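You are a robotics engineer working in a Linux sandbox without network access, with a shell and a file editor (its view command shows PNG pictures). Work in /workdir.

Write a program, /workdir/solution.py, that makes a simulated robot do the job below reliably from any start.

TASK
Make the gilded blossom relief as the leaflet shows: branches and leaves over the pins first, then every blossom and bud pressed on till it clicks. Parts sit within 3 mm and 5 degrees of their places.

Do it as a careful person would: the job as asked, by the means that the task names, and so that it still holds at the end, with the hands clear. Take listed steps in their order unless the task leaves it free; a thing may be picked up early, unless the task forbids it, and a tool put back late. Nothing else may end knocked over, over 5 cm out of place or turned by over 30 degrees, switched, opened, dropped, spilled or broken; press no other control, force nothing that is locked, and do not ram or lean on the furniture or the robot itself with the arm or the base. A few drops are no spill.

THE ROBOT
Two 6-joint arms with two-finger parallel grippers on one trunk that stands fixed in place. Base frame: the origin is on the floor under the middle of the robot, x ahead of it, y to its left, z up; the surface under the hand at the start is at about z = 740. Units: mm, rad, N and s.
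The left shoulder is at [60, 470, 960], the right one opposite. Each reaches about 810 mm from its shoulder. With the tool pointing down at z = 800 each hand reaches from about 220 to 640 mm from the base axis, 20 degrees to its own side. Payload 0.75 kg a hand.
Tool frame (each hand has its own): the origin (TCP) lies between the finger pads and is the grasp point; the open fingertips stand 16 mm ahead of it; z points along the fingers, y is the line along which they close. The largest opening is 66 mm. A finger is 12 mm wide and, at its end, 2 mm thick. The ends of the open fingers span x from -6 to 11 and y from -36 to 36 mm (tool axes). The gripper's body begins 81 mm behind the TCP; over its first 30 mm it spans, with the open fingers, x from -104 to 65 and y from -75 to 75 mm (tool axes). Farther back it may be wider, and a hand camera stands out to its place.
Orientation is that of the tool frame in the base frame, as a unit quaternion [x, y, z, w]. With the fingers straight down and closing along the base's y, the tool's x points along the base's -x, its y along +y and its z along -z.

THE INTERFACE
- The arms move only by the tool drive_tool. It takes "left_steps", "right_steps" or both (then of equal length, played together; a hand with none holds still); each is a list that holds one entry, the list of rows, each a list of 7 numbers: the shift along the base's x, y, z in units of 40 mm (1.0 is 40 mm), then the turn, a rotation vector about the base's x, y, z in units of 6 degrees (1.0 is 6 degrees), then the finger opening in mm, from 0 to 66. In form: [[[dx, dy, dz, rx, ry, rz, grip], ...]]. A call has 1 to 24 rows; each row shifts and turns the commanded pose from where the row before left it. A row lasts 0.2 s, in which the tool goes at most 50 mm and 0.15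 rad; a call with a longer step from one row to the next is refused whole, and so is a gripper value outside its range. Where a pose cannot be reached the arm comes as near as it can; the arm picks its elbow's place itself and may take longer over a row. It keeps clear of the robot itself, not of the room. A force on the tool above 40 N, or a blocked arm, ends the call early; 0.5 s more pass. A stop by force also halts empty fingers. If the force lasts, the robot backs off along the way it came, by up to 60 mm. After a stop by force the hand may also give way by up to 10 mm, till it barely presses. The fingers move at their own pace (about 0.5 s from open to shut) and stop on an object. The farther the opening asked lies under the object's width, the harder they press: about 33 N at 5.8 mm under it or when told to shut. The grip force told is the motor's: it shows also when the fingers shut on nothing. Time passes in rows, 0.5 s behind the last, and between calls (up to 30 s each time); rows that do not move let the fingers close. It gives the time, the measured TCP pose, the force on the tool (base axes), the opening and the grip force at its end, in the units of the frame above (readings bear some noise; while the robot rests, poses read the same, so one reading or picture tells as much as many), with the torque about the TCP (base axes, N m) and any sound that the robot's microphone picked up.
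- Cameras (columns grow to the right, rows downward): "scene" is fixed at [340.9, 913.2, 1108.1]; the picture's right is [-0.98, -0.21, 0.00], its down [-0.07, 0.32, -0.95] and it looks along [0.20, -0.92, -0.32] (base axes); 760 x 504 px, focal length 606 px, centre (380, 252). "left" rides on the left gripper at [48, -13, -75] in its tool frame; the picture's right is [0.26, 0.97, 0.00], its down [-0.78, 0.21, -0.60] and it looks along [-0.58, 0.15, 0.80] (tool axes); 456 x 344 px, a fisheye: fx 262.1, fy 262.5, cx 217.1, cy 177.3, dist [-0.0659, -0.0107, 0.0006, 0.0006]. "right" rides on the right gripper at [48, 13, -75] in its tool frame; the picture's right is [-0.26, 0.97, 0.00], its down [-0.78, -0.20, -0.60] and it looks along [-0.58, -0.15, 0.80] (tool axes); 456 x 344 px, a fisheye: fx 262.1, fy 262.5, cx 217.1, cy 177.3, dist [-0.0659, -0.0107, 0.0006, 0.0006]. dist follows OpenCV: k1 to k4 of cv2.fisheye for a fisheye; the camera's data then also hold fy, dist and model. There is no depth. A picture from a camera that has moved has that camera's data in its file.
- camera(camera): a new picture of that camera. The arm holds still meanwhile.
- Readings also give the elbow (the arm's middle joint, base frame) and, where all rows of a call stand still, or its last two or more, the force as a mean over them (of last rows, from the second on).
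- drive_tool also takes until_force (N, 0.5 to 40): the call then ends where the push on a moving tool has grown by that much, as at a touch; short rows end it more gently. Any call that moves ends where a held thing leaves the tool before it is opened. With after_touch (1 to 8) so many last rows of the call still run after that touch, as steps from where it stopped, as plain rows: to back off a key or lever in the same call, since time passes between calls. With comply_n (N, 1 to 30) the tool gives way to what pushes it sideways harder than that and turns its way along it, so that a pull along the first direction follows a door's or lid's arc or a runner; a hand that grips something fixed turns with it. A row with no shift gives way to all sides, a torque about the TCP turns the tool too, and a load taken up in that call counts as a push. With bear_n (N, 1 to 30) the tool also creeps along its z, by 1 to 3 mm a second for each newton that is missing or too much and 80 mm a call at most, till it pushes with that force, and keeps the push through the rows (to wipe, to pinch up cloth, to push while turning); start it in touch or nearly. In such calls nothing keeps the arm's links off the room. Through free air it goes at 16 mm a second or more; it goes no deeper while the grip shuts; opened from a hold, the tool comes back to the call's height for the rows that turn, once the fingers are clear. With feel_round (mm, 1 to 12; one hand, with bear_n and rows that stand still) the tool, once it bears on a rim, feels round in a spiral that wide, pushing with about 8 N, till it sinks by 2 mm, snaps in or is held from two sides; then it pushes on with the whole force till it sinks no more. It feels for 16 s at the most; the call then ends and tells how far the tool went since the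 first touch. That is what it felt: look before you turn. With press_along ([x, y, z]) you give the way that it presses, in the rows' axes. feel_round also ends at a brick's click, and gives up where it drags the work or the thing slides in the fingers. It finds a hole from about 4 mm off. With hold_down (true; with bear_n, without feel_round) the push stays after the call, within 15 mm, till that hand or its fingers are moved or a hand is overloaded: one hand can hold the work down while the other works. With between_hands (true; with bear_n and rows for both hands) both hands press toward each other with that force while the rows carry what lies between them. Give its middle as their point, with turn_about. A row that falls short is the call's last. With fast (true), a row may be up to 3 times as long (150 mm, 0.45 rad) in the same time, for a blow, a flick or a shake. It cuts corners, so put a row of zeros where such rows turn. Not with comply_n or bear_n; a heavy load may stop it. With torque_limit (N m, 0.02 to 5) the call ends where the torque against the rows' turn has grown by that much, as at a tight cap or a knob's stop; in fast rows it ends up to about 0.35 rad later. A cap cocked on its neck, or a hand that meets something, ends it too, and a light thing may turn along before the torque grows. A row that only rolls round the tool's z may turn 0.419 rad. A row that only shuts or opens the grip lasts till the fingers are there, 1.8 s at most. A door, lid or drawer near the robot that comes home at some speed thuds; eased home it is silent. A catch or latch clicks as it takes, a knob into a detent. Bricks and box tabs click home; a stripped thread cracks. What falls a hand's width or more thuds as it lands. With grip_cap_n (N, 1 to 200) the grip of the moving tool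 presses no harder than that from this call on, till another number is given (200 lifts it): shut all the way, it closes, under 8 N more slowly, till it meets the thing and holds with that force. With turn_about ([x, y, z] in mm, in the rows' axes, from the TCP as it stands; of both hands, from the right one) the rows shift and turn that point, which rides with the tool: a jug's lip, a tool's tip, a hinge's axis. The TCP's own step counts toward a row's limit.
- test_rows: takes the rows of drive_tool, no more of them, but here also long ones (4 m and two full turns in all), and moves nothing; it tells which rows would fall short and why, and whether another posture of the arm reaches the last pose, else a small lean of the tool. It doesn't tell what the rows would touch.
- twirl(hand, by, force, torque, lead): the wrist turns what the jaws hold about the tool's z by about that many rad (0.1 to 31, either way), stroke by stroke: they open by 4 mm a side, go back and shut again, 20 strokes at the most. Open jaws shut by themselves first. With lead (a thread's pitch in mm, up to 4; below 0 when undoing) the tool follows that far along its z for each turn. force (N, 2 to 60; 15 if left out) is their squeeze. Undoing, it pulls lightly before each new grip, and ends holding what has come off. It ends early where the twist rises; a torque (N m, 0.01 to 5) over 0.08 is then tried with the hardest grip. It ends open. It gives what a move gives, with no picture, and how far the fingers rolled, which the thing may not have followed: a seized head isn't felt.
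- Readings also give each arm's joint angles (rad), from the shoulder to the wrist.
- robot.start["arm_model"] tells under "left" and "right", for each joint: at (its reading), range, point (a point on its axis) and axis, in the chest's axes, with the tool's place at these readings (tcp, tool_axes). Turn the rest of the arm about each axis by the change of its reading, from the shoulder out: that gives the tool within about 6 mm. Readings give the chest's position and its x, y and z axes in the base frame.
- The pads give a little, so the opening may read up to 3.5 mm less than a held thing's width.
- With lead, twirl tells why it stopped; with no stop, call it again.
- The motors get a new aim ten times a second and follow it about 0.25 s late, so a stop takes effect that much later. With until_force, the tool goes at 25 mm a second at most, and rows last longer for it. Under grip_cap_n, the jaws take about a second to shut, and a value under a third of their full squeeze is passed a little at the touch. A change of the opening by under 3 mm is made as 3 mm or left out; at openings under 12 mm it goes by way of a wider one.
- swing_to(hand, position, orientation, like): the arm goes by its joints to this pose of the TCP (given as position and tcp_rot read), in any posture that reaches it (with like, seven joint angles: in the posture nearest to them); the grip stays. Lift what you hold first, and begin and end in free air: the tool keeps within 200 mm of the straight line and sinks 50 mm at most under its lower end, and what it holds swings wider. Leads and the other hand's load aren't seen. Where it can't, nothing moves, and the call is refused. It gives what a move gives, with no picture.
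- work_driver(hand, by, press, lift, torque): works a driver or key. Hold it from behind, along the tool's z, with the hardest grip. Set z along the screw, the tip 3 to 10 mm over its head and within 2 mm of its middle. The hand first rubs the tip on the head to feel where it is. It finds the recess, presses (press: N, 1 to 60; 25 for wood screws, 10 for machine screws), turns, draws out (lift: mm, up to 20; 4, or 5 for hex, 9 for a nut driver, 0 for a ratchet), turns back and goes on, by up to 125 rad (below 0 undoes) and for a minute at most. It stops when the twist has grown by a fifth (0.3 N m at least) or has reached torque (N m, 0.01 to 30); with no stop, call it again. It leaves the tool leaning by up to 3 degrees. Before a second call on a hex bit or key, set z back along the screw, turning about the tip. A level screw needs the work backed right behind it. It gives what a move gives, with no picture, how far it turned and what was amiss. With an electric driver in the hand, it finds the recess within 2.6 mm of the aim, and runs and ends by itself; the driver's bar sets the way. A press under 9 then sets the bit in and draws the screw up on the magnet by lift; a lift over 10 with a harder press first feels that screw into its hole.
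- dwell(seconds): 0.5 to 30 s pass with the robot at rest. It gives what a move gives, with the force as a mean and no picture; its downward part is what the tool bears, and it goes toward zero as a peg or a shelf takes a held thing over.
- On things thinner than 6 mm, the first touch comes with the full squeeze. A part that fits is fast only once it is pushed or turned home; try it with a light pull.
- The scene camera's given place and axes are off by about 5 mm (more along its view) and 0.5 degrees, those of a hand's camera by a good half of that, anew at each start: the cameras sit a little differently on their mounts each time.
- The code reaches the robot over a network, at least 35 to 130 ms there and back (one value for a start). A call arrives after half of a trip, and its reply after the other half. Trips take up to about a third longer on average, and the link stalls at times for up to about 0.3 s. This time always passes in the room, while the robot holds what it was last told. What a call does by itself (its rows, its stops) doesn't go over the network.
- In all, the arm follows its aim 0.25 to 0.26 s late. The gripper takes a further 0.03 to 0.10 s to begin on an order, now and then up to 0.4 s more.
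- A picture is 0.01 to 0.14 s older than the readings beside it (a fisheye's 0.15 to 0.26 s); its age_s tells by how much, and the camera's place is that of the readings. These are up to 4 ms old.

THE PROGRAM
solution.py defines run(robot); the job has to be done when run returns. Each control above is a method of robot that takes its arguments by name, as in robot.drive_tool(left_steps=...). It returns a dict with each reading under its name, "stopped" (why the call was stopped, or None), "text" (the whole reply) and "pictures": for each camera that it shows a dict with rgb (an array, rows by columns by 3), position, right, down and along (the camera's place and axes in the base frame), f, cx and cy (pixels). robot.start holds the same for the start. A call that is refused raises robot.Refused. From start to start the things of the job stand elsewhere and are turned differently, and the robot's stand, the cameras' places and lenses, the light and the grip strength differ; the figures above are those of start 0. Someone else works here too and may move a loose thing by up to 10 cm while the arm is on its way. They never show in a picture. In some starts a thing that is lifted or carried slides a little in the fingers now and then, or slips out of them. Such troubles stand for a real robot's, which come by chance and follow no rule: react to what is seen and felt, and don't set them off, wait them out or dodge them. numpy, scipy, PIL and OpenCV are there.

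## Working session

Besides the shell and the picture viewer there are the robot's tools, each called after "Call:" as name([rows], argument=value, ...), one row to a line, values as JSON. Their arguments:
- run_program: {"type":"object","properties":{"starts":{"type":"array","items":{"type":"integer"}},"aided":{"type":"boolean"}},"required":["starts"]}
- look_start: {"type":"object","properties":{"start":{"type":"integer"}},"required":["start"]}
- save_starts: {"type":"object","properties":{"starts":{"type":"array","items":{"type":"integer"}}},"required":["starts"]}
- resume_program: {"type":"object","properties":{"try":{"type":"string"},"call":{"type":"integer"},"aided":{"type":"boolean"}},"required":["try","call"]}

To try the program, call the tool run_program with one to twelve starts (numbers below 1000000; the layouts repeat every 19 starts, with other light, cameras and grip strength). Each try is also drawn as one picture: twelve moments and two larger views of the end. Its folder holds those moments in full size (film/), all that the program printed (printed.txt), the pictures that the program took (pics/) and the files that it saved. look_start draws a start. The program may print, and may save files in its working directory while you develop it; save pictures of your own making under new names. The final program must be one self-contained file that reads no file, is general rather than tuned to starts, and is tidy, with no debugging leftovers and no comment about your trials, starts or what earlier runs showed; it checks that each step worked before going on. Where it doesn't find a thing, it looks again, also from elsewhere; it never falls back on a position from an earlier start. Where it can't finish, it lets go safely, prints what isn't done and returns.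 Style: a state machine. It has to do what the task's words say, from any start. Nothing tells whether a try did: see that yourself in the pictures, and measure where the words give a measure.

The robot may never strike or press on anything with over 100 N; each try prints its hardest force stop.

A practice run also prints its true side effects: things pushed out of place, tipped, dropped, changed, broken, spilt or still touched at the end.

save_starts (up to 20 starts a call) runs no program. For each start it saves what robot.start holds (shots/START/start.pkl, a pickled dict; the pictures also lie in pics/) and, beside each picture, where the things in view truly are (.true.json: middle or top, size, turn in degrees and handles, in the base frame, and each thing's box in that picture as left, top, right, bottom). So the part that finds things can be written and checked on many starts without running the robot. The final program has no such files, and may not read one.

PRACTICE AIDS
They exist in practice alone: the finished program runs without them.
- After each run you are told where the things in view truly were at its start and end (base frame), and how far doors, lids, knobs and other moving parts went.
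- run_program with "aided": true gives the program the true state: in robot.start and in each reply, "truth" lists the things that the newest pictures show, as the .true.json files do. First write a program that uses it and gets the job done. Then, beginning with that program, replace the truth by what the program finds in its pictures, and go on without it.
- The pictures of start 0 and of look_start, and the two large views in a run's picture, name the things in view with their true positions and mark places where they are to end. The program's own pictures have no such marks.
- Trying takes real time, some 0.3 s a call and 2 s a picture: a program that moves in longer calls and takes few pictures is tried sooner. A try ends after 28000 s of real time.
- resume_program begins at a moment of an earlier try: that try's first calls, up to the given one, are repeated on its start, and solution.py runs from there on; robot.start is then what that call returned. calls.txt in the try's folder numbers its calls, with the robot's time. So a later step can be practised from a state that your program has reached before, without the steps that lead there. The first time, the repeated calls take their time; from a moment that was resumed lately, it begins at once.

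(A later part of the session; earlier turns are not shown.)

```bash
cd /workdir/dev; cat build.py; wc -l src/*.py; cat src/g_job.py
```

```text
import glob,sys
s=''.join(open(f).read() for f in sorted(glob.glob('/workdir/dev/src/*.py')))
open('/workdir/dev/relief.py','w').write(s)
if len(sys.argv)>1: open('/workdir/solution.py','w').write(s)
   120 src/a_geometry.py
   230 src/b_shapes.py
   196 src/c_vision.py
   185 src/d_arm.py
   338 src/e_scene.py
   477 src/f_plan.py
   662 src/g_job.py
  2208 total


# ---------------------------------------------------------------- the job

WORK_POSE = 360, -32, -np.pi / 2  # x, y and yaw of the panel at which the arms reach all its pins
CLEAR = 68.  # the height over the table at which the hand travels
MOST_SETBACKS, MOST_ERRANDS = 20, 150
ROSETTE_FLATS = 33.3
SWEEPS = [(-.8, 0), (-1.8, 0), (-1.2, .9), (-1.2, -.9), (-2.6, 0)]  # where tries at a pin begin: outward, across
STEPS = [BRANCHES, [LEAF], [WHITE, PINK, BUD]]
FIRST_VIEWS = [(370, 300), (560, 300), (480, 480), (340, 110)]  # for the left arm; mirrored for the right
MORE_VIEWS = [(660, 200), (640, 420), (330, 480), (480, 200), (600, 40), (260, 250), (450, 600), (440, 370)]


class Dropped(Exception):
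    """The part has left the fingers."""


class Job:
    """A state machine: each method from `calibrate` on is a state and returns the next one."""

    def __init__(self, robot):
        self.robot, self.arms = robot, [Arm(robot, side) for side in ('left', 'right')]
        self.scene = Scene(self.arms)
        self.planner = Planner(self.scene, self.arms)
        self.arm = self.errand = self.stroke = self.hold = None
        self.home = None     # where the panel lay at first
        self.panel = None    # the panel's pose as the working hand saw it last
        self.seat = None     # the held part's goal in the panel's axes
        self.lost = None     # the kind of part to hunt for, and where it was last
        self.stuck = None    # a part that can't be gripped where it lies
        self.trouble = None  # why the job has to be given up
        self.step = 0        # of the leaflet
        self.setbacks = 0    # since a part was last fitted
        self.misses = 0      # of the held part's pins
        self.errands = 0

    def run(self):
        state = self.calibrate
        while state:
            try:
                state = state()
            except Dropped:
                state = self.recover
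            except self.robot.Refused:
                state = self.report if self.trouble else self.set_down if self.hold else self.finish
                self.trouble = 'the robot refused a move'

    def setback(self, state):
        self.setbacks += 1
        return state

    def lose(self, kind, pose):
        self.lost = kind.upright, pose[:2, 3]
        return self.setback(self.hunt)

    def giving_up(self):
        if not self.trouble and (self.setbacks > MOST_SETBACKS or self.errands > MOST_ERRANDS):
            self.trouble = 'too many tries went wrong'
        return bool(self.trouble)

    # -------- moving and looking

    def use(self, arm):
        """Makes an arm the working one, with the other out of its way."""
        for other in self.arms:
            if other is not arm:
                self.park(other)
        self.arm = arm

    def park(self, arm):
        if not arm.parked:
            self.arm, point = arm, (300, 560 * arm.sign, 960)
            self.travel(frame(pointing(arm.bearing(point), 0), point))
            arm.parked = True

    def check_hold(self):
        if self.hold and self.arm.opening < 3:
            raise Dropped

    def extremes(self):
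        """The points of the hand and of what it holds that may come lowest, in the tool's axes."""
        held = [] if self.hold is None else [apply(self.hold.pose, self.hold.kind.skin)]
        return np.vstack([TIP, HAND_BODY] + held)

    def rise(self, height):
        """Goes straight up till the hand and what it holds are that high over the table."""
        tool = self.arm.tool()
        missing = self.scene.table + height - apply(tool, self.extremes())[:, 2].min()
        if missing > 5:
            self.arm.move([shift(0, 0, missing) @ tool])
            self.check_hold()

    def travel(self, goal):
        self.rise(CLEAR)
        self.arm.move(self.arm.route(goal, self.extremes()))
        self.check_hold()

    def settle(self, goal, tolerance, point=TIP, askew=.03):
        """Brings a point of the tool onto its goal, in free air; tells whether it came near."""
        for _ in range(4):
            miss, turn = self.arm.miss(goal, point), norm(logm(goal[:3, :3].T @ self.arm.tool()[:3, :3]))
            if norm(miss) > 12 or turn > askew:
                self.arm.move([goal], 12)
            elif norm(miss * (1, 1, .5)) > tolerance:
                self.arm.nudge(miss, point)
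            self.check_hold()
            if self.arm.halted:
                return False
            if self.arm.force[2] > 12:
                self.arm.press(0)
                break
        return norm(self.arm.miss(goal, point)) < tolerance + 3

    def look(self):
        return self.scene.view(self.arm, self.arm.photograph())

    def look_at(self, target, distance, swing=0., roll=0., least_tilt=0.):
        """Looks with the tool pointing at a target, leaning no more than the reach needs."""
        arm, target = self.arm, np.array([*target[:2], self.scene.table + 10])
        for tilt in np.arange(least_tilt, .9, .03):
            turn = pointing(arm.bearing(target) + swing, tilt) @ rz(roll)
            tool = frame(turn, target - distance * turn[:, 2])
            if arm.stretch(tool) < REACH - 10:
                break
        if self.hold is None:
            arm.grip = OPEN
        self.travel(tool)
        return self.look()

    def nearer_arm(self, point):
        return min(self.arms, key=lambda arm: arm.distance(point) - (80 if arm is self.arm else 0))

    def find_panel(self, view=None):
        """Tells whether a view shows the panel; if it doesn't, finds it from higher up and from other sides."""
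        targets = [self.scene.panel[:2, 3]] * 2 + [(450, 0), (560, 0), (380, 120), (380, -120)]
        for number, target in enumerate([None] + targets if view else targets):
            if target is not None:
                view = self.look_at(target, 260, roll=.5 * (number % 3 - 1))
            if self.scene.find_panel(view, self.in_hand()):
                self.panel = view.panel
                return target is None
        self.trouble = 'the panel is not to be found'
        return False

    def in_hand(self):
        return [] if self.hold is None else [(self.errand.kind.solids, self.arm.fingers @ self.hold.pose)]

    def missing(self):
        """The kinds of which fewer parts are known than there are open places."""
        return [kind for kind in KINDS if sum(part.kind.upright is kind for part in self.scene.parts)
                < sum(place.kind is kind and place.filled is None for place in self.scene.places)]

    def survey(self, target, distance, roll=0.):
        view = self.look_at(target, distance, roll=roll)
        self.scene.find_panel(view, anywhere=False)
        return view

    def look_round(self, target, distance, tilt):
        """Views of a point from two sides, taken as they are asked for."""
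        arm, *tools = self.planner.viewpoints(target, distance, tilt, self.arm, self.setbacks)
        for tool in tools:
            self.use(arm)
            arm.grip = OPEN
            self.travel(tool)
            view = self.look()
            self.scene.find_panel(view, anywhere=False)
            yield view

    def follow_up(self, view, kind, target):
        """Goes near to what looks most like a kind in a view, any way up; tells whether that is one."""
        tried, (distance, half) = [], (200, 40) if kind in BRANCHES else (175, 25)
        for match in self.scene.find_fallen([view], kind, target, 200):
            point = apply(match.pose, [0, 0, kind.level])
            if match.score > .4 and len(tried) < 2 and all(norm(point - other) > 25 for other in tried):
                tried.append(point)
                for best in self.scene.find_fallen(list(self.look_round(point, distance, .35)), kind, point, half)[:1]:
                    if best.score > .62:
                        self.scene.add_fallen(kind, best.pose)
                        return True
        return False

    # -------- gripping, and getting a part onto its pins

    def gripping_pose(self):
        """The tool's pose for the errand's grip on its part, if the arm can take it."""
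        arm, part, grip = self.errand.arm, self.errand.part, self.errand.grip
        return self.planner.best_turn(arm, part.kind, grip.tool, grip, part.pose, self.planner.columns(part))[1]

    def grip_flats(self, tool):
        """A rosette gripped over its corners twists in the fingers, so the hand turns till it closes on two flats."""
        arm, part, grip = self.arm, self.errand.part, self.errand.grip
        columns = self.planner.columns(part)
        ways = [[part.pose @ frame(rz(turn * sense)) @ inv(part.pose) @ tool for turn in (15 * DEG, 30 * DEG)]
                for sense in (1, -1)]
        for turned in min(ways, key=lambda way: self.planner.cost(arm, way[-1], grip, columns)):
            if arm.opening < ROSETTE_FLATS + .8 or self.planner.cost(arm, turned, grip, columns) > TIGHT:
                break
            arm.set_grip(grip.opening)
            self.settle(shift(0, 0, 7) @ turned, 2)
            self.settle(turned, 1)
            arm.set_grip(0)

    def outward(self):
        """Level axes at the hand: away from the shoulder, and across."""
        return rz(self.arm.bearing(self.arm.tool()[:3, 3]))

    def held_at(self, height, out=0., across=0.):
        """The tool's pose with the part's underside over its seat, that high over the table."""
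        offset = self.outward() @ [out, across, height - self.seat[2, 3]]
        return shift(offset) @ self.panel @ self.seat @ inv(self.hold.pose)

    def held_now(self):
        """The held part's pose in the panel's axes."""
        return inv(self.panel) @ self.arm.tool() @ self.hold.pose

    def height(self):
        return self.held_now()[2, 3]

    def off_seat(self):
        """How far the held part is from over its seat: outward and across."""
        return (self.outward().T @ self.panel[:3, :3] @ (self.held_now() - self.seat)[:3, 3])[:2]

    def step_to(self, *where):
        point = self.hold.pose[:3, 3]
        self.arm.nudge(self.arm.miss(self.held_at(*where), point), point, free=False)
        self.check_hold()

    def descend(self, height, out=0., across=0.):
        """Lets the part down in short steps till it is at the height or rests on something; tells which."""
        forces = []
        while self.height() > height + .7 and len(forces) < 9:
            before = self.height()
            self.step_to(max(before - 2.5, height - .5), out, across)
            forces.append(self.arm.force[2])
            if before - self.height() < 1.3 and forces[-1] > min(*forces, 3) + 2.5:
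                break
        return self.height() < height + 1

    def pass_ledge(self, ledge, out, across):
        """Lets the part down inward of its seat; if it comes to rest on the ledge, sweeps it outward till it drops."""
        if self.descend(ledge - 3.7, out, across):
            return True
        for _ in range(7):
            out = max(self.off_seat()[0] + 1, out + .4)
            self.step_to(self.height() - (.6 if self.arm.force[2] > 7 else 1.5), out, across)
            if self.height() < ledge - 2.7 or self.off_seat()[0] > 2.3:
                break
        return self.height() < ledge - 2.7

    def press_till_click(self, forces, point):
        """Presses harder and harder, unless the hand slides off."""
        start = apply(self.arm.tool(), point)
        for force in forces:
            if self.arm.clicked or norm((apply(self.arm.tool(), point) - start) * (1, 1, .4)) > 3.5:
                break
            self.arm.press(force, point)
        self.arm.press(0)

    def lift_off(self):
        self.arm.press(0)
        self.rise(PIN_TOP + 12)

    def let_go(self, back_off=0):
        self.arm.press(0)
        self.hold = None
        self.arm.set_grip(self.errand.grip.width + 12)
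        if back_off:
            self.arm.move([self.arm.tool() @ shift(0, 0, -back_off)], 12)
        self.rise(CLEAR)

    # -------- the states

    def calibrate(self):
        """Each hand looks at the panel from several sides, which tells the arm's errors; then both seek the parts."""
        for arm in self.arms:
            self.use(arm)
            self.find_panel()
            if self.trouble:
                return self.finish
            for distance, swing, roll, tilt in ((140, -.4, 0, .2), (130, .5, -.3, 0), (130, 0, .6, .5)):
                middle = self.scene.panel[:2, 3]
                self.find_panel(self.look_at(middle, distance, swing * arm.sign, roll * arm.sign, tilt))
        self.scene.settle_waists()
        for arm, (x, y) in product(self.arms[::-1], FIRST_VIEWS):
            self.use(arm)
            self.scene.find_parts(self.survey((x, y * arm.sign), 200), (x, y * arm.sign))
        return self.search if self.missing() else self.plan_pull

    def search(self):
        """Looks for missing parts all over the table; after setbacks also for such as have tumbled."""
        roll = .6 * ((self.setbacks + 1) % 3 - 1)
        sides = self.arms[::-1] if self.missing()[0] in CLICKING else self.arms
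        for arm, (x, y) in product(sides, MORE_VIEWS + FIRST_VIEWS):
            if not self.missing():
                break
            self.use(arm)
            target = x, y * arm.sign
            view = self.survey(target, 170, roll)
            self.scene.find_parts(view, target, self.missing())
            if self.setbacks > 1:
                for kind in self.missing():
                    self.follow_up(view, kind, target)
        if self.missing():
            self.setbacks += 2
        return self.plan_pull

    def hunt(self):
        """Looks for a part that fell or was moved, round about where it was last."""
        kind, last = self.lost
        for off in (0, 0), *CIRCLE[4::8] * 160:
            target = np.r_[np.clip(last + off, (250, -600), (780, 600)), self.scene.table + 10]
            if any(self.follow_up(view, kind, target) for view in self.look_round(target, 290, .1)):
                return self.plan_pull
        return self.search if self.missing() else self.plan_pull

    def plan_pull(self):
        """Sets fallen parts upright, and draws the panel within reach once nothing lies in its way."""
        if self.giving_up():
            return self.choose
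        self.errand = self.planner.righting(self.setbacks)
        if self.errand:
            return self.pick
        goal, begun = flat(*WORK_POSE[:2], self.scene.table, WORK_POSE[2]), self.seat is not None
        if distance_left(self.scene.panel, goal) < (40 if begun and self.setbacks < 3 else 20):
            return self.choose
        self.stroke = self.planner.pull(goal)
< truncated lines 340-366 >
...       for share in [*np.linspace(0, 1, int(norm(move) / 15) + 2)[1:], 1]:
            miss = arm.miss(shift(move * share) @ tool)
            if arm.halted or norm(miss) > 50 or (stroke.pinched and not 3 < arm.opening < 10):
                break
            arm.nudge(miss * min(1, 25 / norm(miss)), free=False)
        arm.press(0)
        gone = -arm.miss(tool) - (move - stroke.move)
        if stroke.pinched:
            arm.set_grip(stroke.opening)
        else:
            arm.nudge(-4 * move / norm(move))
        scene.loosen_panel(8, .08, slid(before, stroke.handle, gone)[-1])
        self.rise(CLEAR + 20)
        self.find_panel(self.look_at(scene.panel[:2, 3], 160))
        scene.carry_along(before)
        return after if distance_left(scene.panel, stroke.poses[-1]) < norm(move) / 2 else self.setback(after)

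    def choose(self):
        """Picks the next errand of the leaflet's current step."""
        if self.giving_up():
            return self.put_back
        waiting = [[place for place in self.scene.places if place.kind is kind and place.filled is None]
                   for kind in STEPS[self.step]]
        if not any(waiting):
            return self.inspect
        for places in filter(None, waiting):
            self.errand = self.planner.fitting(places, self.setbacks)
            if self.errand:
                return self.pick
        self.use(self.nearer_arm(self.scene.panel[:3, 3]))
        self.find_panel()
        if self.missing():
            return self.setback(self.search)
        stuck = [part for part in self.scene.parts if part.kind.upright in STEPS[self.step]]
        self.stuck = stuck[self.setbacks % len(stuck)]
        return self.drag

    def drag(self):
        """Draws a part that can't be gripped out of its corner, or nearer to the arm, and looks for it anew."""
        part = self.stuck
        way = self.planner.dragging(part)
        far = min(arm.distance(part.pose[:2, 3]) for arm in self.arms) > FAR_REACH
        if far and part.kind.upright is LEAF and (way is None or self.setbacks > 1):
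            return self.plan_rake
        if way:
            arm, start, end = way
            self.use(arm)
            arm.grip = OPEN
            self.travel(stand_off(arm, part.pose @ start, CLEAR))
            if self.scene.refit(self.look(), part, .5):
                tool, arm.grip = part.pose @ start, 0
                if self.settle(stand_off(arm, tool, 14), 2.5) and self.settle(shift(0, 0, 3) @ tool, .8):
                    arm.move([shift(0, 0, -5) @ part.pose @ pose for pose in way_between(start, end)], 2, free=False)
        self.scene.parts.remove(part)
        return self.lose(part.kind, part.pose)

    def plan_rake(self):
        """A rosette beyond the fingers' reach is raked in with a branch, which comes off its pins for that."""
        scene = self.scene
        for place in scene.places:
            if place.kind is RAKE and place.filled is not None:
                scene.parts.append(Part(RAKE, scene.panel @ place.filled, True))
                place.filled = None
        branch = next((part for part in scene.parts if part.kind is RAKE), None)
        self.errand = branch and self.planner.raking(branch, self.stuck, self.setbacks)
        return self.pick if self.errand else self.setback(self.plan_pull)

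    def rake(self):
        """Lays the branch's free end behind the far part and draws that in."""
        arm, grip, part = self.arm, self.errand.grip, self.errand.far_part
        way = self.planner.sweep(arm, grip, part, self.planner.columns(part), self.setbacks)[1]
        tools = [pose @ grip.raking @ inv(self.hold.pose) for pose in way]
        self.travel(shift(0, 0, CLEAR) @ tools[0])
        if self.settle(shift(0, 0, 18) @ tools[0], 2.5):
            arm.move(tools, 5, free=False)
            part.pose, part.known = way[-1] @ shift(-RAKE_GAP, 0, 0) @ inv(way[0]) @ part.pose, False
        return self.setback(self.set_down)

    def pick(self):
        """Comes down to the errand's part in two stages, and finds it anew at each."""
        arm, part = self.errand.arm, self.errand.part
        self.errands += 1
        self.use(arm)
        for height, opening in (CLEAR, OPEN), (27, self.errand.grip.opening + 2):
            tool = self.gripping_pose()
            if tool is None:
                return self.setback(self.plan_pull)
            arm.grip = opening
            if height == CLEAR:
                self.travel(stand_off(arm, tool, height))
            elif not self.settle(stand_off(arm, tool, height), 2.5):
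                return self.setback(self.plan_pull)
            if not self.scene.refit(self.look(), part, .55 if part.known else .75):
                self.scene.parts.remove(part)
                return self.lose(part.kind, part.pose)
        return self.grasp

    def grasp(self):
        """Shuts the fingers on the part and sees by their opening that they have it."""
        errand, tool = self.errand, self.gripping_pose()
        arm, part, grip = errand.arm, errand.part, errand.grip
        arm.grip = grip.opening
        if tool is None or not (self.settle(shift(0, 0, 9) @ tool, 2.5) and self.settle(tool, 1)):
            return self.setback(self.plan_pull)
        arm.set_grip(0)
        self.scene.parts.remove(part)
        if part.kind is LEAF:
            self.grip_flats(tool)
        if not -7 < arm.opening - grip.width < 5 or arm.opening < 3:
            arm.set_grip(grip.opening)
            return self.lose(part.kind, part.pose)
        self.hold, self.misses = errand.take(), 0
        return self.carry if errand.place else self.rake if errand.far_part else self.set_down

    def carry(self):
        """Brings the part over its place, turned so that the hand has most room."""
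        arm, place = self.arm, self.errand.place
        self.panel = self.scene.panel
        tool = self.planner.best_turn(arm, place.kind, inv(self.hold.pose), self.errand.grip, self.panel @ place.pose,
                                      self.planner.columns(place))[1]
        if tool is None or self.giving_up():
            return self.setback(self.set_down)
        self.seat = inv(self.panel) @ tool @ self.hold.pose
        self.travel(self.held_at(CLEAR))
        return self.align

    def align(self):
        """Sees the part and the panel in one picture, and comes down to just over the pins."""
        while True:
            planned, view = self.held_at(CLEAR), self.look()
            if not self.scene.fit_held(view, self.hold):
                return self.setback(self.set_down)
            if not self.find_panel(view):
                return self.setback(self.carry)
            change = untwist(inv(planned) @ self.held_at(CLEAR))
            if norm(change[:3]) > .12 or norm(change[3:]) > 10:
                return self.setback(self.carry)
            if self.height() < PIN_TOP + 14 and norm(change[:3]) < .04:
                unsure = self.hold.kind is BUD or (self.hold.kind in CLICKING and self.misses)
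                return self.gauge if unsure and not self.hold.gauged else self.insert
            if not self.settle(self.held_at(PIN_TOP + 9), 1.5, self.hold.pose[:3, 3], .012):
                return self.setback(self.carry)

    def gauge(self):
        """Rests the socket's rim on the pin, which tells how deep the part really sits in the fingers."""
        self.settle(self.held_at(PIN_TOP + 4, 0, 4.7), 1, self.hold.pose[:3, 3])
        if not self.descend(PIN_TOP - 5, 0, 4.7):
            self.hold.gauge(inv(self.arm.fingers)[:3, 3], np.clip(self.height() - PIN_TOP, -4, 4))
        self.lift_off()
        return self.insert

    def insert(self):
        """Threads the part onto its pins."""
        kind, point = self.hold.kind, self.hold.pose[:3, 3]
        out, across = SWEEPS[self.misses % len(SWEEPS)]
        if kind in CLICKING:
            out -= .6
        self.arm.clicked = False
        self.settle(self.held_at(PIN_TOP + 6, out, across), 1.5, point, .012)
        self.settle(self.held_at(PIN_TOP + 3, out, across), .6, point)
        self.scene.loosen_panel(1, .005)
        if not (self.pass_ledge(PIN_TOP, out, across) or self.arm.clicked):
            return self.withdraw
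        if kind in CLICKING:
            self.descend(SHOULDER + 2.5)
        elif self.pass_ledge(SHOULDER, out - .3, across):
            self.descend(FACE)
        else:
            return self.withdraw
        return self.fasten

    def fasten(self):
        """Sees that the part sits square on its pins, presses it on if it clicks, and lets go."""
        arm, kind, place = self.arm, self.hold.kind, self.errand.place
        if not arm.clicked:
            view = self.look()
            if not (self.scene.fit_held(view, self.hold) and self.find_panel(view)):
                return self.withdraw
            error = inv(self.seat) @ self.held_now()
            if (norm(error[:2, 3]) > 3 or error[2, 3] > (5 if kind in CLICKING else 3) or lean_of(error) > 6 * DEG
                    or (abs(yaw_of(error)) > 3 * DEG and kind is not BUD)):
                return self.withdraw
        if kind in CLICKING:
            self.press_till_click((7, 12, 17, 22, 27), self.hold.pose[:3, 3])
            if not arm.clicked and norm(self.off_seat()) > 3:
                return self.withdraw
        place.filled = self.seat
        self.let_go()
        return self.check

    def withdraw(self):
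        """Lifts a part that has missed its pins, for another try."""
        self.lift_off()
        self.misses += 1
        return self.setback(self.align if self.misses < 6 else self.set_down)

    def check(self):
        """Sees whether the part that was let go sits in its place, and whether it has been heard to click."""
        arm, place = self.arm, self.errand.place
        arm.set_grip(OPEN)
        view = self.look()
        self.find_panel(view)
        seated = self.scene.check_place(view, place)
        if not seated:
            view = self.look_at(apply(self.scene.panel, place.pose[:3, 3]), 110, roll=.4)
            self.find_panel(view)
            seated = self.scene.check_place(view, place)
        place.clicked, arm.clicked = place.clicked or (arm.clicked and place.kind in CLICKING), False
        if place.clicked or (seated and place.kind not in CLICKING):
            self.setbacks = 0
            return self.choose
        place.presses += 1
        return self.press_home if seated and place.presses % 4 else self.reopen

    def press_home(self):
        """Presses a blossom that hasn't clicked in the fingers with the shut fingertips."""
        arm, place = self.arm, self.errand.place
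        top = apply(self.panel @ place.filled, [0, 0, place.kind.discs[0, 3]])
        tools = [Grip(top, arm.bearing(top), tilt, top[2] - 5 * np.sin(tilt), 0).tool for tilt in TILTS[:4]]
        tool = next((tool for tool in tools if arm.reaches(tool)), tools[-1])
        arm.grip = 0
        self.travel(shift(0, 0, 30) @ tool)
        self.find_panel(self.look())
        tool = shift(apply(self.panel @ place.filled, [0, 0, place.kind.discs[0, 3]]) - top) @ tool
        if self.settle(shift(0, 0, 8) @ tool, 1.5) and self.settle(shift(0, 0, 2.5) @ tool, .7):
            arm.nudge(arm.miss(shift(0, 0, -1) @ tool), free=False)
            self.press_till_click((8, 16, 22, 28, 33, 37), TIP)
        self.rise(CLEAR + 10)
        return self.check

    def reopen(self):
        """A part that doesn't sit right counts as loose again."""
        place = self.errand.place
        place.filled = None
        self.step = min(self.step, next(n for n, kinds in enumerate(STEPS) if place.kind in kinds))
        return self.lose(place.kind, self.scene.panel @ place.pose)

    def set_down(self):
        """Puts the held part on the table and sees how it lies."""
        errand, arm, scene = self.errand, self.arm, self.scene
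        self.travel(shift(0, 0, CLEAR) @ self.planner.landing(errand, self.hold)[0])
        scene.fit_held(self.look(), self.hold)
        tool, *swivel = self.planner.landing(errand, self.hold)
        self.travel(shift(0, 0, CLEAR) @ tool)
        self.settle(shift(0, 0, 8) @ tool, 2.5)
        for height in (3, -1.5):
            arm.nudge(arm.miss(shift(0, 0, height) @ tool), free=False)
        if swivel:
            arm.move(swivel, 8, free=False)
        self.check_hold()
        self.let_go(back_off=25)
        part, arm.grip = Part(errand.kind, errand.spot, True), OPEN
        if errand.part.kind in KINDS:
            self.travel(stand_off(arm, tool, CLEAR))
            if scene.refit(self.look(), part, .7):
                scene.parts.append(part)
                return self.plan_pull
        return self.lose(part.kind, part.pose)

    def recover(self):
        """A part has slipped out of the fingers."""
        self.hold = None
        self.scene.loosen_panel(1, .005)
        return self.lose(self.errand.kind, self.arm.tool())

    def inspect(self):
        """Before the next step, sees that all that has been fitted and isn't held fast still sits right."""
        scene = self.scene
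        unseen = [place for place in scene.places if place.filled is not None and not scene.fast(place)]
        for u in (-70, 70):
            view = self.look_at(apply(scene.panel, [u, 0, 0]), 150)
            if self.find_panel(view):
                unseen = [place for place in unseen if not scene.check_place(view, place)]
        for place in unseen:
            view = self.look_at(apply(scene.panel, place.pose[:3, 3]), 110, roll=-.4)
            if not (self.find_panel(view) and scene.check_place(view, place)):
                self.errand = Errand(self.arm, Part(place.kind, scene.panel @ place.filled), None, place)
                return self.check
        unfilled = {place.kind for place in scene.places if place.filled is None}
        self.step = next((step for step, kinds in enumerate(STEPS) if unfilled & set(kinds)), None)
        return self.put_back if self.step is None else self.choose

    def put_back(self):
        self.setbacks = 0
        return self.plan_push

    def plan_push(self):
        """Pushes the panel back to where it lay."""
        if self.home is None or self.setbacks > 3 or distance_left(self.scene.panel, self.home) < 20:
            return self.finish
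        self.stroke = self.planner.push(self.home)
        if self.stroke is None or self.planner.clearing(self.stroke.poses, 0)[0]:
            return self.finish
        return self.slide

    def finish(self):
        """Takes both hands clear."""
        for arm in self.arms:
            self.park(arm)
        return self.report

    def report(self):
        undone = [str(place) for place in self.scene.places
                  if place.filled is None or (place.kind in CLICKING and not place.clicked)]
        print('Not done, as %s: %s.' % (self.trouble, ', '.join(undone)) if undone else 'The relief is made.')


def run(robot):
    Job(robot).run()
```

```bash
cd /workdir/dev; cat sm.py; cat ev; ls; ls ../runs/037_start58; wc -l ../runs/037_start58/trace.txt
```

```text
import sys,glob,re,collections
for d in sorted(glob.glob('/workdir/runs/%s*'%sys.argv[1]),key=lambda d:(d[:18],int(d.split('start')[1]))):
    L=open(d+'/trace.txt').read().split('\n'); c=collections.Counter(); kind=None; ev=[]
    for l in L:
        w=l.split(' ')
        if l[:1].isupper():
            c[w[0]]+=1
            if w[0]=='PICK': kind=w[5][:2]
            if w[0] not in 'CALIBRATE PLAN_PULL CHOOSE PICK CARRY ALIGN INSERT FASTEN CHECK GAUGE SLIDE INSPECT PUT_BACK PLAN_PUSH FINISH SET_DOWN'.split(): ev.append('%s:%s%s'%(w[0][:4].lower(),kind,w[1] if w[0]!='WITHDRAW' else ''))
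        if 'refit False' in l: ev.append('refit-'+kind)
        if 'settle failed' in l: ev.append('settle')
        if 'held' in l and '*' in l: c['slid']+=1
        if ' check ' in l and 'False' in l: c['badcheck']+=1
    out=[]
    for e in ev:
        if out and out[-1][0]==e: out[-1][1]+=1
        else: out.append([e,1])
    print(d.split('/')[-1],'picks',c['PICK'],'down',c['SET_DOWN'],'slides',c['SLIDE'],'slid',c['slid'],'badcheck',c['badcheck'],' '.join(e+('*%d'%n if n>1 else '') for e,n in out)[:600])
#!/bin/bash
# events round drops
grep -E "INJECT|fallen2|ADDED|^PICK.*(lean|upright)|refit False|settle failed|^(SEARCH|DRAG|REOPEN|PRESS_HOME|WITHDRAW|TWIST)|#.*(drive_tool).*(reach|force|left the)" /workdir/runs/$1/trace.txt | sed -E 's/ \| .*//; s/\[0.0 0.0 0.0 0.0 0.0 0.0\]//; s/( rosette| blossom| branch|tumbled )//g; s/floor //; s/ \[[-0-9. ]*\]$//; s/ t[0-9]+ / /' | awk '/fallen2/{l=$1" "$4;next} /ADDED/{print l,$0; l=""; next} {if(l)print l" (rejected)"; l=""; print}' | cut -c1-${2:-130}
__pycache__
a.png
b.png
ba.py
ba2.py
build.py
cases.py
cs.py
data0.pkl
data0.py
dbg.py
drops.py
e1.py
ed.py
ev
ex.py
ex2.py
f1.py
f2.py
f3.py
f4.py
f5.py
f6.py
f7.py
f8.py
f9.py
fing.py
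fing2.py
fit0.pkl
fit0.py
fit1.pkl
fit1.py
fit2.py
g1.py
g2.py
geo.py
golden.py
good_022.py
id1.py
id2.py
kin0.py
leaf.py
leaf2.py
leaflet0.png
leaflet1.png
leaflet10.png
leaflet11.png
leaflet12.png
leaflet13.png
leaflet14.png
leaflet15.png
leaflet16.png
leaflet17.png
leaflet18.png
leaflet2.png
leaflet3.png
leaflet4.png
leaflet5.png
leaflet6.png
leaflet7.png
leaflet8.png
leaflet9.png
lint.py
m0.png
m1.png
m2.png
m3.png
m4.png
mont.py
off.py
ortho.py
p1.py
p2.py
p3.py
parts.py
parts2.py
plot.py
rec.py
ref.png
relief.py
replay.py
sm.py
sol_trace.py
src
src_023
src_025
src_026
src_031
src_036
src_037
src_mid
stiff.py
stiff2.py
t1.py
t2.py
t3.py
t4.py
t5.py
t6.py
t7.py
t8.py
t9.py
tr
tracer.py
truth.py
u1.py
u2.py
u3.pkl
u3.py
u4.py
u5.pkl
u5.py
u6.py
u7.py
vis0.py
vis1.py
xlib.py
xr.py
xr2.py
calls.txt
ck
film
film.png
fits.pkl
log.pkl
pics
printed.txt
solution.py
trace.txt
v001.jpg
v002.jpg
v003.jpg
v004.jpg
v005.jpg
v006.jpg
v007.jpg
v008.jpg
v009.jpg
v010.jpg
v011.jpg
v012.jpg
v013.jpg
v014.jpg
v015.jpg
v016.jpg
v017.jpg
v018.jpg
v019.jpg
v020.jpg
v021.jpg
v022.jpg
v023.jpg
v024.jpg
v025.jpg
v026.jpg
v027.jpg
v028.jpg
v029.jpg
v030.jpg
v031.jpg
v032.jpg
v033.jpg
v034.jpg
v035.jpg
v036.jpg
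v037.jpg
v038.jpg
v039.jpg
v040.jpg
v041.jpg
v042.jpg
v043.jpg
v044.jpg
v045.jpg
v046.jpg
v047.jpg
v048.jpg
v049.jpg
v050.jpg
v051.jpg
v052.jpg
v053.jpg
v054.jpg
v055.jpg
v056.jpg
v057.jpg
v058.jpg
v059.jpg
v060.jpg
v061.jpg
v062.jpg
v063.jpg
v064.jpg
v065.jpg
v066.jpg
v067.jpg
v068.jpg
v069.jpg
v070.jpg
v071.jpg
v072.jpg
v073.jpg
v074.jpg
v075.jpg
v076.jpg
v077.jpg
v078.jpg
v079.jpg
v080.jpg
v081.jpg
v082.jpg
v083.jpg
v084.jpg
v085.jpg
v086.jpg
v087.jpg
v088.jpg
v089.jpg
v090.jpg
v091.jpg
v092.jpg
v093.jpg
v094.jpg
v095.jpg
v096.jpg
v097.jpg
v098.jpg
v099.jpg
v100.jpg
v101.jpg
v102.jpg
v103.jpg
v104.jpg
v105.jpg
v106.jpg
v107.jpg
v108.jpg
v109.jpg
v110.jpg
v111.jpg
v112.jpg
v113.jpg
v114.jpg
v115.jpg
v116.jpg
v117.jpg
v118.jpg
v119.jpg
v120.jpg
v121.jpg
v122.jpg
v123.jpg
v124.jpg
v125.jpg
v126.jpg
v127.jpg
v128.jpg
v129.jpg
v130.jpg
v131.jpg
v132.jpg
v133.jpg
v134.jpg
v135.jpg
v136.jpg
v137.jpg
v138.jpg
v139.jpg
v140.jpg
v141.jpg
v142.jpg
v143.jpg
v144.jpg
v145.jpg
v146.jpg
v147.jpg
v148.jpg
v149.jpg
v150.jpg
v151.jpg
v152.jpg
v153.jpg
v154.jpg
v155.jpg
v156.jpg
v157.jpg
v158.jpg
v159.jpg
v160.jpg
v161.jpg
v162.jpg
v163.jpg
v164.jpg
v165.jpg
v166.jpg
v167.jpg
v168.jpg
v169.jpg
v170.jpg
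v171.jpg
v172.jpg
v173.jpg
v174.jpg
v175.jpg
v176.jpg
v177.jpg
v178.jpg
v179.jpg
v180.jpg
v181.jpg
v182.jpg
v183.jpg
v184.jpg
v185.jpg
v186.jpg
v187.jpg
v188.jpg
v189.jpg
v190.jpg
514 ../runs/037_start58/trace.txt
```

```bash
cd /workdir/dev; sed -n 338,368p src/g_job.py; cat tracer.py; cat sol_trace.py; cat xr2.py; cat drops.py
```

```text
        stroke, scene = self.stroke, self.scene
        arm, before = stroke.arm, stroke.poses[0]
        after = self.plan_pull if stroke.pinched else self.plan_push
        self.use(arm)
        arm.grip = OPEN
        view = None if stroke.pinched else self.look_at(before[:2, 3], 160)
        self.travel(shift(0, 0, CLEAR) @ before @ stroke.tool)
        if not self.find_panel(view or self.look()) or distance_left(self.panel, before) > 12:
            return self.setback(after)
        if self.home is None:
            self.home = scene.panel
        tool, arm.grip = self.panel @ stroke.tool, stroke.opening
        if not (self.settle(shift(0, 0, 22) @ tool, 2) and self.settle(tool, 1.5)):
            return self.setback(after)
        arm.set_grip(0)
        move = stroke.move * (1 + stroke.gap / norm(stroke.move))
        for share in [*np.linspace(0, 1, int(norm(move) / 15) + 2)[1:], 1]:
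            miss = arm.miss(shift(move * share) @ tool)
            if arm.halted or norm(miss) > 50 or (stroke.pinched and not 3 < arm.opening < 10):
                break
            arm.nudge(miss * min(1, 25 / norm(miss)), free=False)
        arm.press(0)
        gone = -arm.miss(tool) - (move - stroke.move)
        if stroke.pinched:
            arm.set_grip(stroke.opening)
        else:
            arm.nudge(-4 * move / norm(move))
        scene.loosen_panel(8, .08, slid(before, stroke.handle, gone)[-1])
        self.rise(CLEAR + 20)
        self.find_panel(self.look_at(scene.panel[:2, 3], 160))
        scene.carry_along(before)
"""dev only: logs what the job does"""
import pickle,time,copy,sys,os
from dbg import *
import relief as R
from rec import Rec,folder
STATES='calibrate search hunt drag plan_rake rake plan_pull slide choose pick carry align gauge insert fasten withdraw check press_home reopen set_down recover inspect put_back plan_push finish'.split()
f2=lambda v,n=1:'['+' '.join('%.*f'%(n,x) for x in np.ravel(v))+']'
six=lambda P:f2(untwist(P)*[57.3,57.3,57.3,1,1,1])
class T: job=None; rec=None; k=0; fits=[]; nudges=[]; ms=[]; out=None
def log(*a): print(*a,file=T.out,flush=True)
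def wrapm(cls,name,after=None,before=None):
    f=getattr(cls,name)
    def g(s,*a,**k):
        b=before(s,*a,**k) if before else None
        r=f(s,*a,**k)
        if after: after(s,r,b,*a,**k)
        return r
    g.__name__=name; setattr(cls,name,g)
def mark(view,body,shaded=False): view.marks=getattr(view,'marks',[])+[(body,shaded)]
def flush():
    v=getattr(T,'view',None)
    if v is not None:
        m=getattr(v,'marks',[]); cv2.imwrite('v%03d.jpg'%v.k,draw(v.picture,[b for b,_ in m],text='%d %s'%(v.k,v.state),shaded=any(s for _,s in m)),[1,88]); T.view=None
def install():
    def st(name):
        def b(j): T.state=name; name in('choose','rake','plan_pull','plan_push','recover','hunt','align','press_home','check') and not os.path.exists('ck/%d.pkl'%T.rec.n) and checkpoint(j,name); e=j.errand; log('%s #%d t%.0f sb%d'%(name.upper(),T.rec.n,T.rec.last['clock'],j.setbacks),*([e.arm.side,e.kind.name,f2(e.part.pose[:3,3],0),'tilt %.0f'%(e.grip.tilt/DEG),'->',e.place or ('upright' if e.spot is None else f2(e.spot[:2,3],0)),*(['lean %.0f w %.0f cost %.1f'%(lean_of(e.part.kind.attitude)/DEG,e.grip.width,e.grip.cost)] if e.part.kind is not e.part.kind.upright else [])] if name=='pick' else [j.stroke.arm.side,j.stroke.handle,f2(j.stroke.move,0),'from',f2(j.scene.state[24:]*[1,1,1,57.3]),'expect',f2(j.stroke.poses[-1][:2,3]),round(yaw_of(j.stroke.poses[-1])/DEG),'tilt %.0f'%(180-lean_of(j.stroke.tool)/DEG)] if name=='slide' else []))
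        wrapm(R.Job,name,before=b)
    for n in STATES+getattr(T,'more',[]):
        if hasattr(R.Job,n): st(n)
    def a(s,v,b,*x): flush(); T.k+=1; v.k=T.k; v.state=T.state; v.call=T.rec.n; T.view=v
    wrapm(R.Scene,'view',a)
    def a(s,r,b,view,others=(),anywhere=True):
        if r: mark(view,(s.relief(),inv(view.camera)@view.panel))
        if not r or b is None or apart(b,view.panel)>2 or T.state in('calibrate','slide') or T.last.score<.75: log('  v%d panel'%view.k,r,'%.2f %d'%(T.last.score,T.last.agreeing),f2(s.state[24:]*[1,1,1,57.3]),six(inv(b)@view.panel) if r else '',f2(view.arm.errors[:6]/DEG) if T.state=='calibrate' else '')
    wrapm(R.Scene,'find_panel',a,lambda s,*x,**k:setattr(T,'last',Match(None,None)) or s.panel)
    def a(s,r,b,*x,**k): T.last=max(T.last,r,key=lambda m:m.merit)
    wrapm(R.Scene,'fit_panel',a)
    def a(s,r,b,*x,**k): T.m=r; T.ms.append(r)
    wrapm(R.Picture,'match',a)
    def a(s,r,b,view,*x,**k):
        for p in r: mark(view,(p.kind.solids,inv(view.camera)@p.pose))
        log('  v%d parts'%view.k,' '.join(p.kind.name[:2] for p in r),'missing',[k.name[:2] for k in T.job.missing()],len(s.parts))
    wrapm(R.Scene,'find_parts',a)
    def a(s,r,b,view,part,least): mark(view,(part.kind.solids,T.m.pose)); log('  v%d refit'%view.k,r,'%.2f %d'%(T.m.score,T.m.agreeing),six(inv(b)@part.pose))
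    wrapm(R.Scene,'refit',a,lambda s,v,p,least:p.pose)
    def a(s,r,b,views,kind,middle,half):
        if r: mark(views[-1],(kind.bared,inv(views[-1].camera)@r[0].pose))
        ms=[]
        for m in r:
            if all(norm(m.pose[:3,2]-o.pose[:3,2])>.35 or apart(m.pose,o.pose)>10 for o in ms): ms.append(m)
        log('  v%d fallen%d %s:'%(views[-1].k,len(views),kind.name),' | '.join('%.2f %d %s lean %.0f'%(m.score,m.agreeing,f2(m.pose[:3,3]-[0,0,s.table],0),lean_of(m.pose)/DEG) for m in ms[:2]))
    wrapm(R.Scene,'find_fallen',a)
    def a(s,r,b,kind,P):
        p=s.parts[-1]; mid=apply(P,[0,0,kind.level])
        near=sorted([t for t in T.rec.truth or [] if t['name']==kind.name],key=lambda t:norm(np.array(t['centre'])[:2]-mid[:2]))[:1]
        log('  ADDED',p.kind.name,f2(mid,0),'lean %.0f'%(lean_of(P)/DEG),'floor %.1f'%(p.pose[2,3]-s.table),'panel' if s.on_panel(mid) else '',*['TRUE %s tilt %s'%(f2(t['centre'],0),t.get('tilt')) for t in near])
    wrapm(R.Scene,'add_fallen',a)
    def a(s,r,b,errand,hold):
        if errand.part.kind is not errand.part.kind.upright or lean_of(r[0]@hold.pose)>.05: log('    landing',f2(errand.spot[:3,3],0),'n',len(r),'tilt %.0f'%(180-lean_of(r[0])/DEG),'lean %.0f'%(lean_of(r[0]@hold.pose)/DEG),f2(errand.arm.angles_for(r[0]),2))
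    wrapm(R.Planner,'landing',a)
    def a(s,r,b,view,hold):
        m=max(T.ms,key=lambda m:m.merit); P=view.arm.fingers@hold.pose; kind=hold.kind
        mark(view,(kind.solids,P),True); log('  v%d held %.2f %d w%.1f%s'%(view.k,m.score,m.agreeing,view.arm.opening,'*'*(len(T.ms)>1)),six(inv(b)@hold.pose))
        T.fits.append(dict(what='held',state=T.state,k=view.k,call=view.call,kind=kind.name,pose=P,before=view.arm.fingers@b,fingers=view.arm.fingers,opening=view.arm.opening,panel=inv(view.camera)@s.panel,filled=[p.filled for p in s.places],seat=T.job.seat))
    wrapm(R.Scene,'fit_held',a,lambda s,v,h:setattr(T,'ms',[]) or h.pose)
    wrapm(R.Hold,'gauge',lambda s,r,b,eye,by:log('    gauged %.1f'%by))
    def a(s,r,b,view,place):
        if view.panel is None: return
        P=inv(view.camera)@view.panel; e=inv(P@place.pose)@T.m.pose; e=frame(rz(-round(yaw_of(e)/place.kind.period)*place.kind.period))@e if 0 else e@frame(rz(-round(yaw_of(e)/place.kind.period)*place.kind.period))
        if T.state!='inspect': mark(view,(place.kind.solids,T.m.pose))
        if T.state!='inspect' or not r: log('  v%d check'%view.k,place,r,'%.2f %d'%(T.m.score,T.m.agreeing),six(e))
        T.fits.append(dict(what='check',k=view.k,call=view.call,kind=place.kind.name,place=s.places.index(place),good=r,pose=T.m.pose,error=e,score=T.m.score,fingers=view.arm.fingers,opening=view.arm.opening,panel=P,filled=[p.filled for p in s.places]))
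    wrapm(R.Scene,'check_place',a)
    def where(j):
        if j.hold is None or j.seat is None or T.state=='set_down': return ''
        e=inv(j.panel)@j.arm.tool()@j.hold.pose; d=j.panel[:3,:3]@(e[:3,3]-j.seat[:3,3]); d=rz(-j.arm.bearing(j.arm.tool()[:3,3]))@d
        return f2([d[0],d[1],e[2,3]])
    def a(s,r,b,step,point=TIP,free=True,**k):
        T.nudges.append(dict(side=s.side,state=T.state,free=free,step=step,went=apply(s.tool(),point)-b[0],angles=b[1],aim=b[2],angles1=s.angles,aim1=s.aim,point=point,force=s.force,call=T.rec.n))
        if T.state=='set_down' and not free: T.trail.append('F'+f2(s.force,0))
        if T.state in('insert','gauge'): T.trail.append(where(T.job)+('' if free else 'F%.0f'%s.force[2]))
        if T.state=='slide' and not free: T.trail.append(f2(s.force,0)+'w%.0f'%s.opening)
    wrapm(R.Arm,'nudge',a,lambda s,step,point=TIP,*x,**k:(apply(s.tool(),point),s.angles,s.aim))
    def a(s,r,b,force,point=TIP):
        if force: T.trail.append('P%d%s%s%s'%(force,where(T.job),f2(s.force,0),'!' if s.clicked else ''))
        elif T.trail: log('   ',*T.trail); T.trail=[]
    wrapm(R.Arm,'press',a)
    wrapm(R.Job,'let_go',before=lambda s,**k:s.errand.place and T.state=='fasten' and T.trail.append('end'+where(s)))
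    def a(s,r,b,goal,tol,point=TIP,*x,**k):
        if T.state=='rake': log('    rake settle',f2(s.arm.miss(goal,point)),f2(s.arm.force))
        if not r: log('    settle failed',f2(s.arm.miss(goal,point)),s.arm.halted,f2(s.arm.force))
    wrapm(R.Job,'settle',a)
    def a(s,r,b,w):
        if w==0: log('    shut',s.opening)
    wrapm(R.Arm,'set_grip',a)
    def a(s,r,b,tools,*x,**k):
        if T.state in('rake',): log('    move end',f2(s.miss(tools[-1])),f2(s.force),s.halted,'w%.1f'%s.opening)
    wrapm(R.Arm,'move',a)
    T.trail=[]; T.state='start'
class Pk(pickle.Pickler):
    def persistent_id(s,o):
        if type(o) is R.Kind: return ('k',o.name)
        if isinstance(o,Rec): return ('r',)
class Un(pickle.Unpickler):
    def persistent_load(s,i): return T.rec if i[0]=='r' else {k.name:k for k in R.KINDS+[R.PANEL]}[i[1]]
def checkpoint(j,name):
    os.makedirs('ck',exist_ok=True); Pk(open('ck/%d.pkl'%T.rec.n,'wb')).dump((j,name,T.k))
def restore(run,call):
    import glob
    j,name,T.k=Un(open(folder(run)+'/ck/%d.pkl'%call,'rb')).load(); T.rec.n=T.rec.first=call
    for a in j.arms: a.errors=j.scene.state[j.scene.share[a]]
    new=R.Job.__new__(R.Job); return j,name
def go(j,state):
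    first=j.calibrate; j.calibrate=lambda:(delattr(j,'calibrate'),getattr(j,state))[1]; j.run()
def run(robot,setup=None,resume=None):
    T.out=open('trace.txt','w'); install(); T.rec=Rec(robot,log); t=time.time()
    if resume: T.job,name=restore(*resume); setup=setup or (lambda j:go(j,name))
    else: T.job=R.Job(T.rec)
    try:
        (setup or R.Job.run)(T.job)
    finally:
        flush(); T.rec.save(); pickle.dump((T.fits,T.nudges),open('fits.pkl','wb')); print('calls',T.rec.n,'views',T.k,'clock',T.rec.last['clock'],'cpu %.0f'%time.process_time(),'wall %.0f'%(time.time()-t))
import sys; sys.path.insert(0,'/workdir/dev')
from tracer import run
"""dev only: rakes every far leaf although it could be gripped"""
import tracer
from tracer import *
def setup(j):
    choose=R.Job.choose; done=[]
    def ch(s):
        if s.step==2: return s.finish
        if s.step==1 and s.setbacks<6:
            for p in s.scene.parts:
                d=norm(p.pose[:2,3]-s.arms[0].shoulder[:2])
                if p.kind is LEAF and d>620 and len(done)<2 and p not in done:
                    R.EASY_REACH=d-110; log('FORCED RAKE',f2(p.pose[:2,3]),round(d)); 
                    nxt=s.plan_rake(p)
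                    if s.errand is None or s.errand.far_part: done.append(p)
                    return nxt
        return choose(s)
    ch.__name__='choose'; R.Job.choose=ch
    j.run()
def run(robot): tracer.run(robot,setup)
"""dev only: full runs in which the fingers are opened on purpose now and then"""
import tracer
from tracer import *
def inject(chance=.35,most=7,steep=100,panel_share=.4,kinds=None):
    rng=np.random.default_rng(int(abs(T.rec.start['left_position'][0]*977+T.rec.start['right_position'][1]*131)))
    carry=R.Job.carry; count=[0]; last=[None]
    def dropping(j):
        e=j.errand
        if count[0]>=most or rng.random()>chance or j.setbacks or (kinds and e.kind not in kinds): return carry(j)
        arm=j.arm; over=rng.random()<panel_share
        for _ in range(300):
            p=apply(j.scene.panel,[rng.uniform(-130,130),rng.uniform(-90,90),0]) if over else np.array([rng.uniform(300,520),arm.sign*rng.uniform(150,380),j.scene.table])
            tool=frame(rz(rng.uniform(-np.pi,np.pi))@ry(np.pi-rng.choice([-1,1])*rng.uniform(0,steep)*DEG)@rz(rng.uniform(-.6,.6)),p)
            tool=shift(0,0,j.scene.table+68-apply(tool,j.extremes())[:,2].min())@tool
            if j.planner.strain(arm,tool)<6 and gap_to_stand(apply(tool,OPEN_HAND))>30: break
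        else: return carry(j)
        count[0]+=1; j.travel(tool); log('INJECT',e.kind.name,f2(tool[:3,3],0),'lean %.0f'%(lean_of(tool@j.hold.pose)/DEG),'panel' if over else 'table')
        arm.set_grip(OPEN); arm.move([arm.tool()@shift(0,0,-30)]); raise R.Dropped
    dropping.__name__='carry'; R.Job.carry=dropping
def run(robot,**k):
    tracer.run(robot,lambda j:(inject(**k),j.run()))
```

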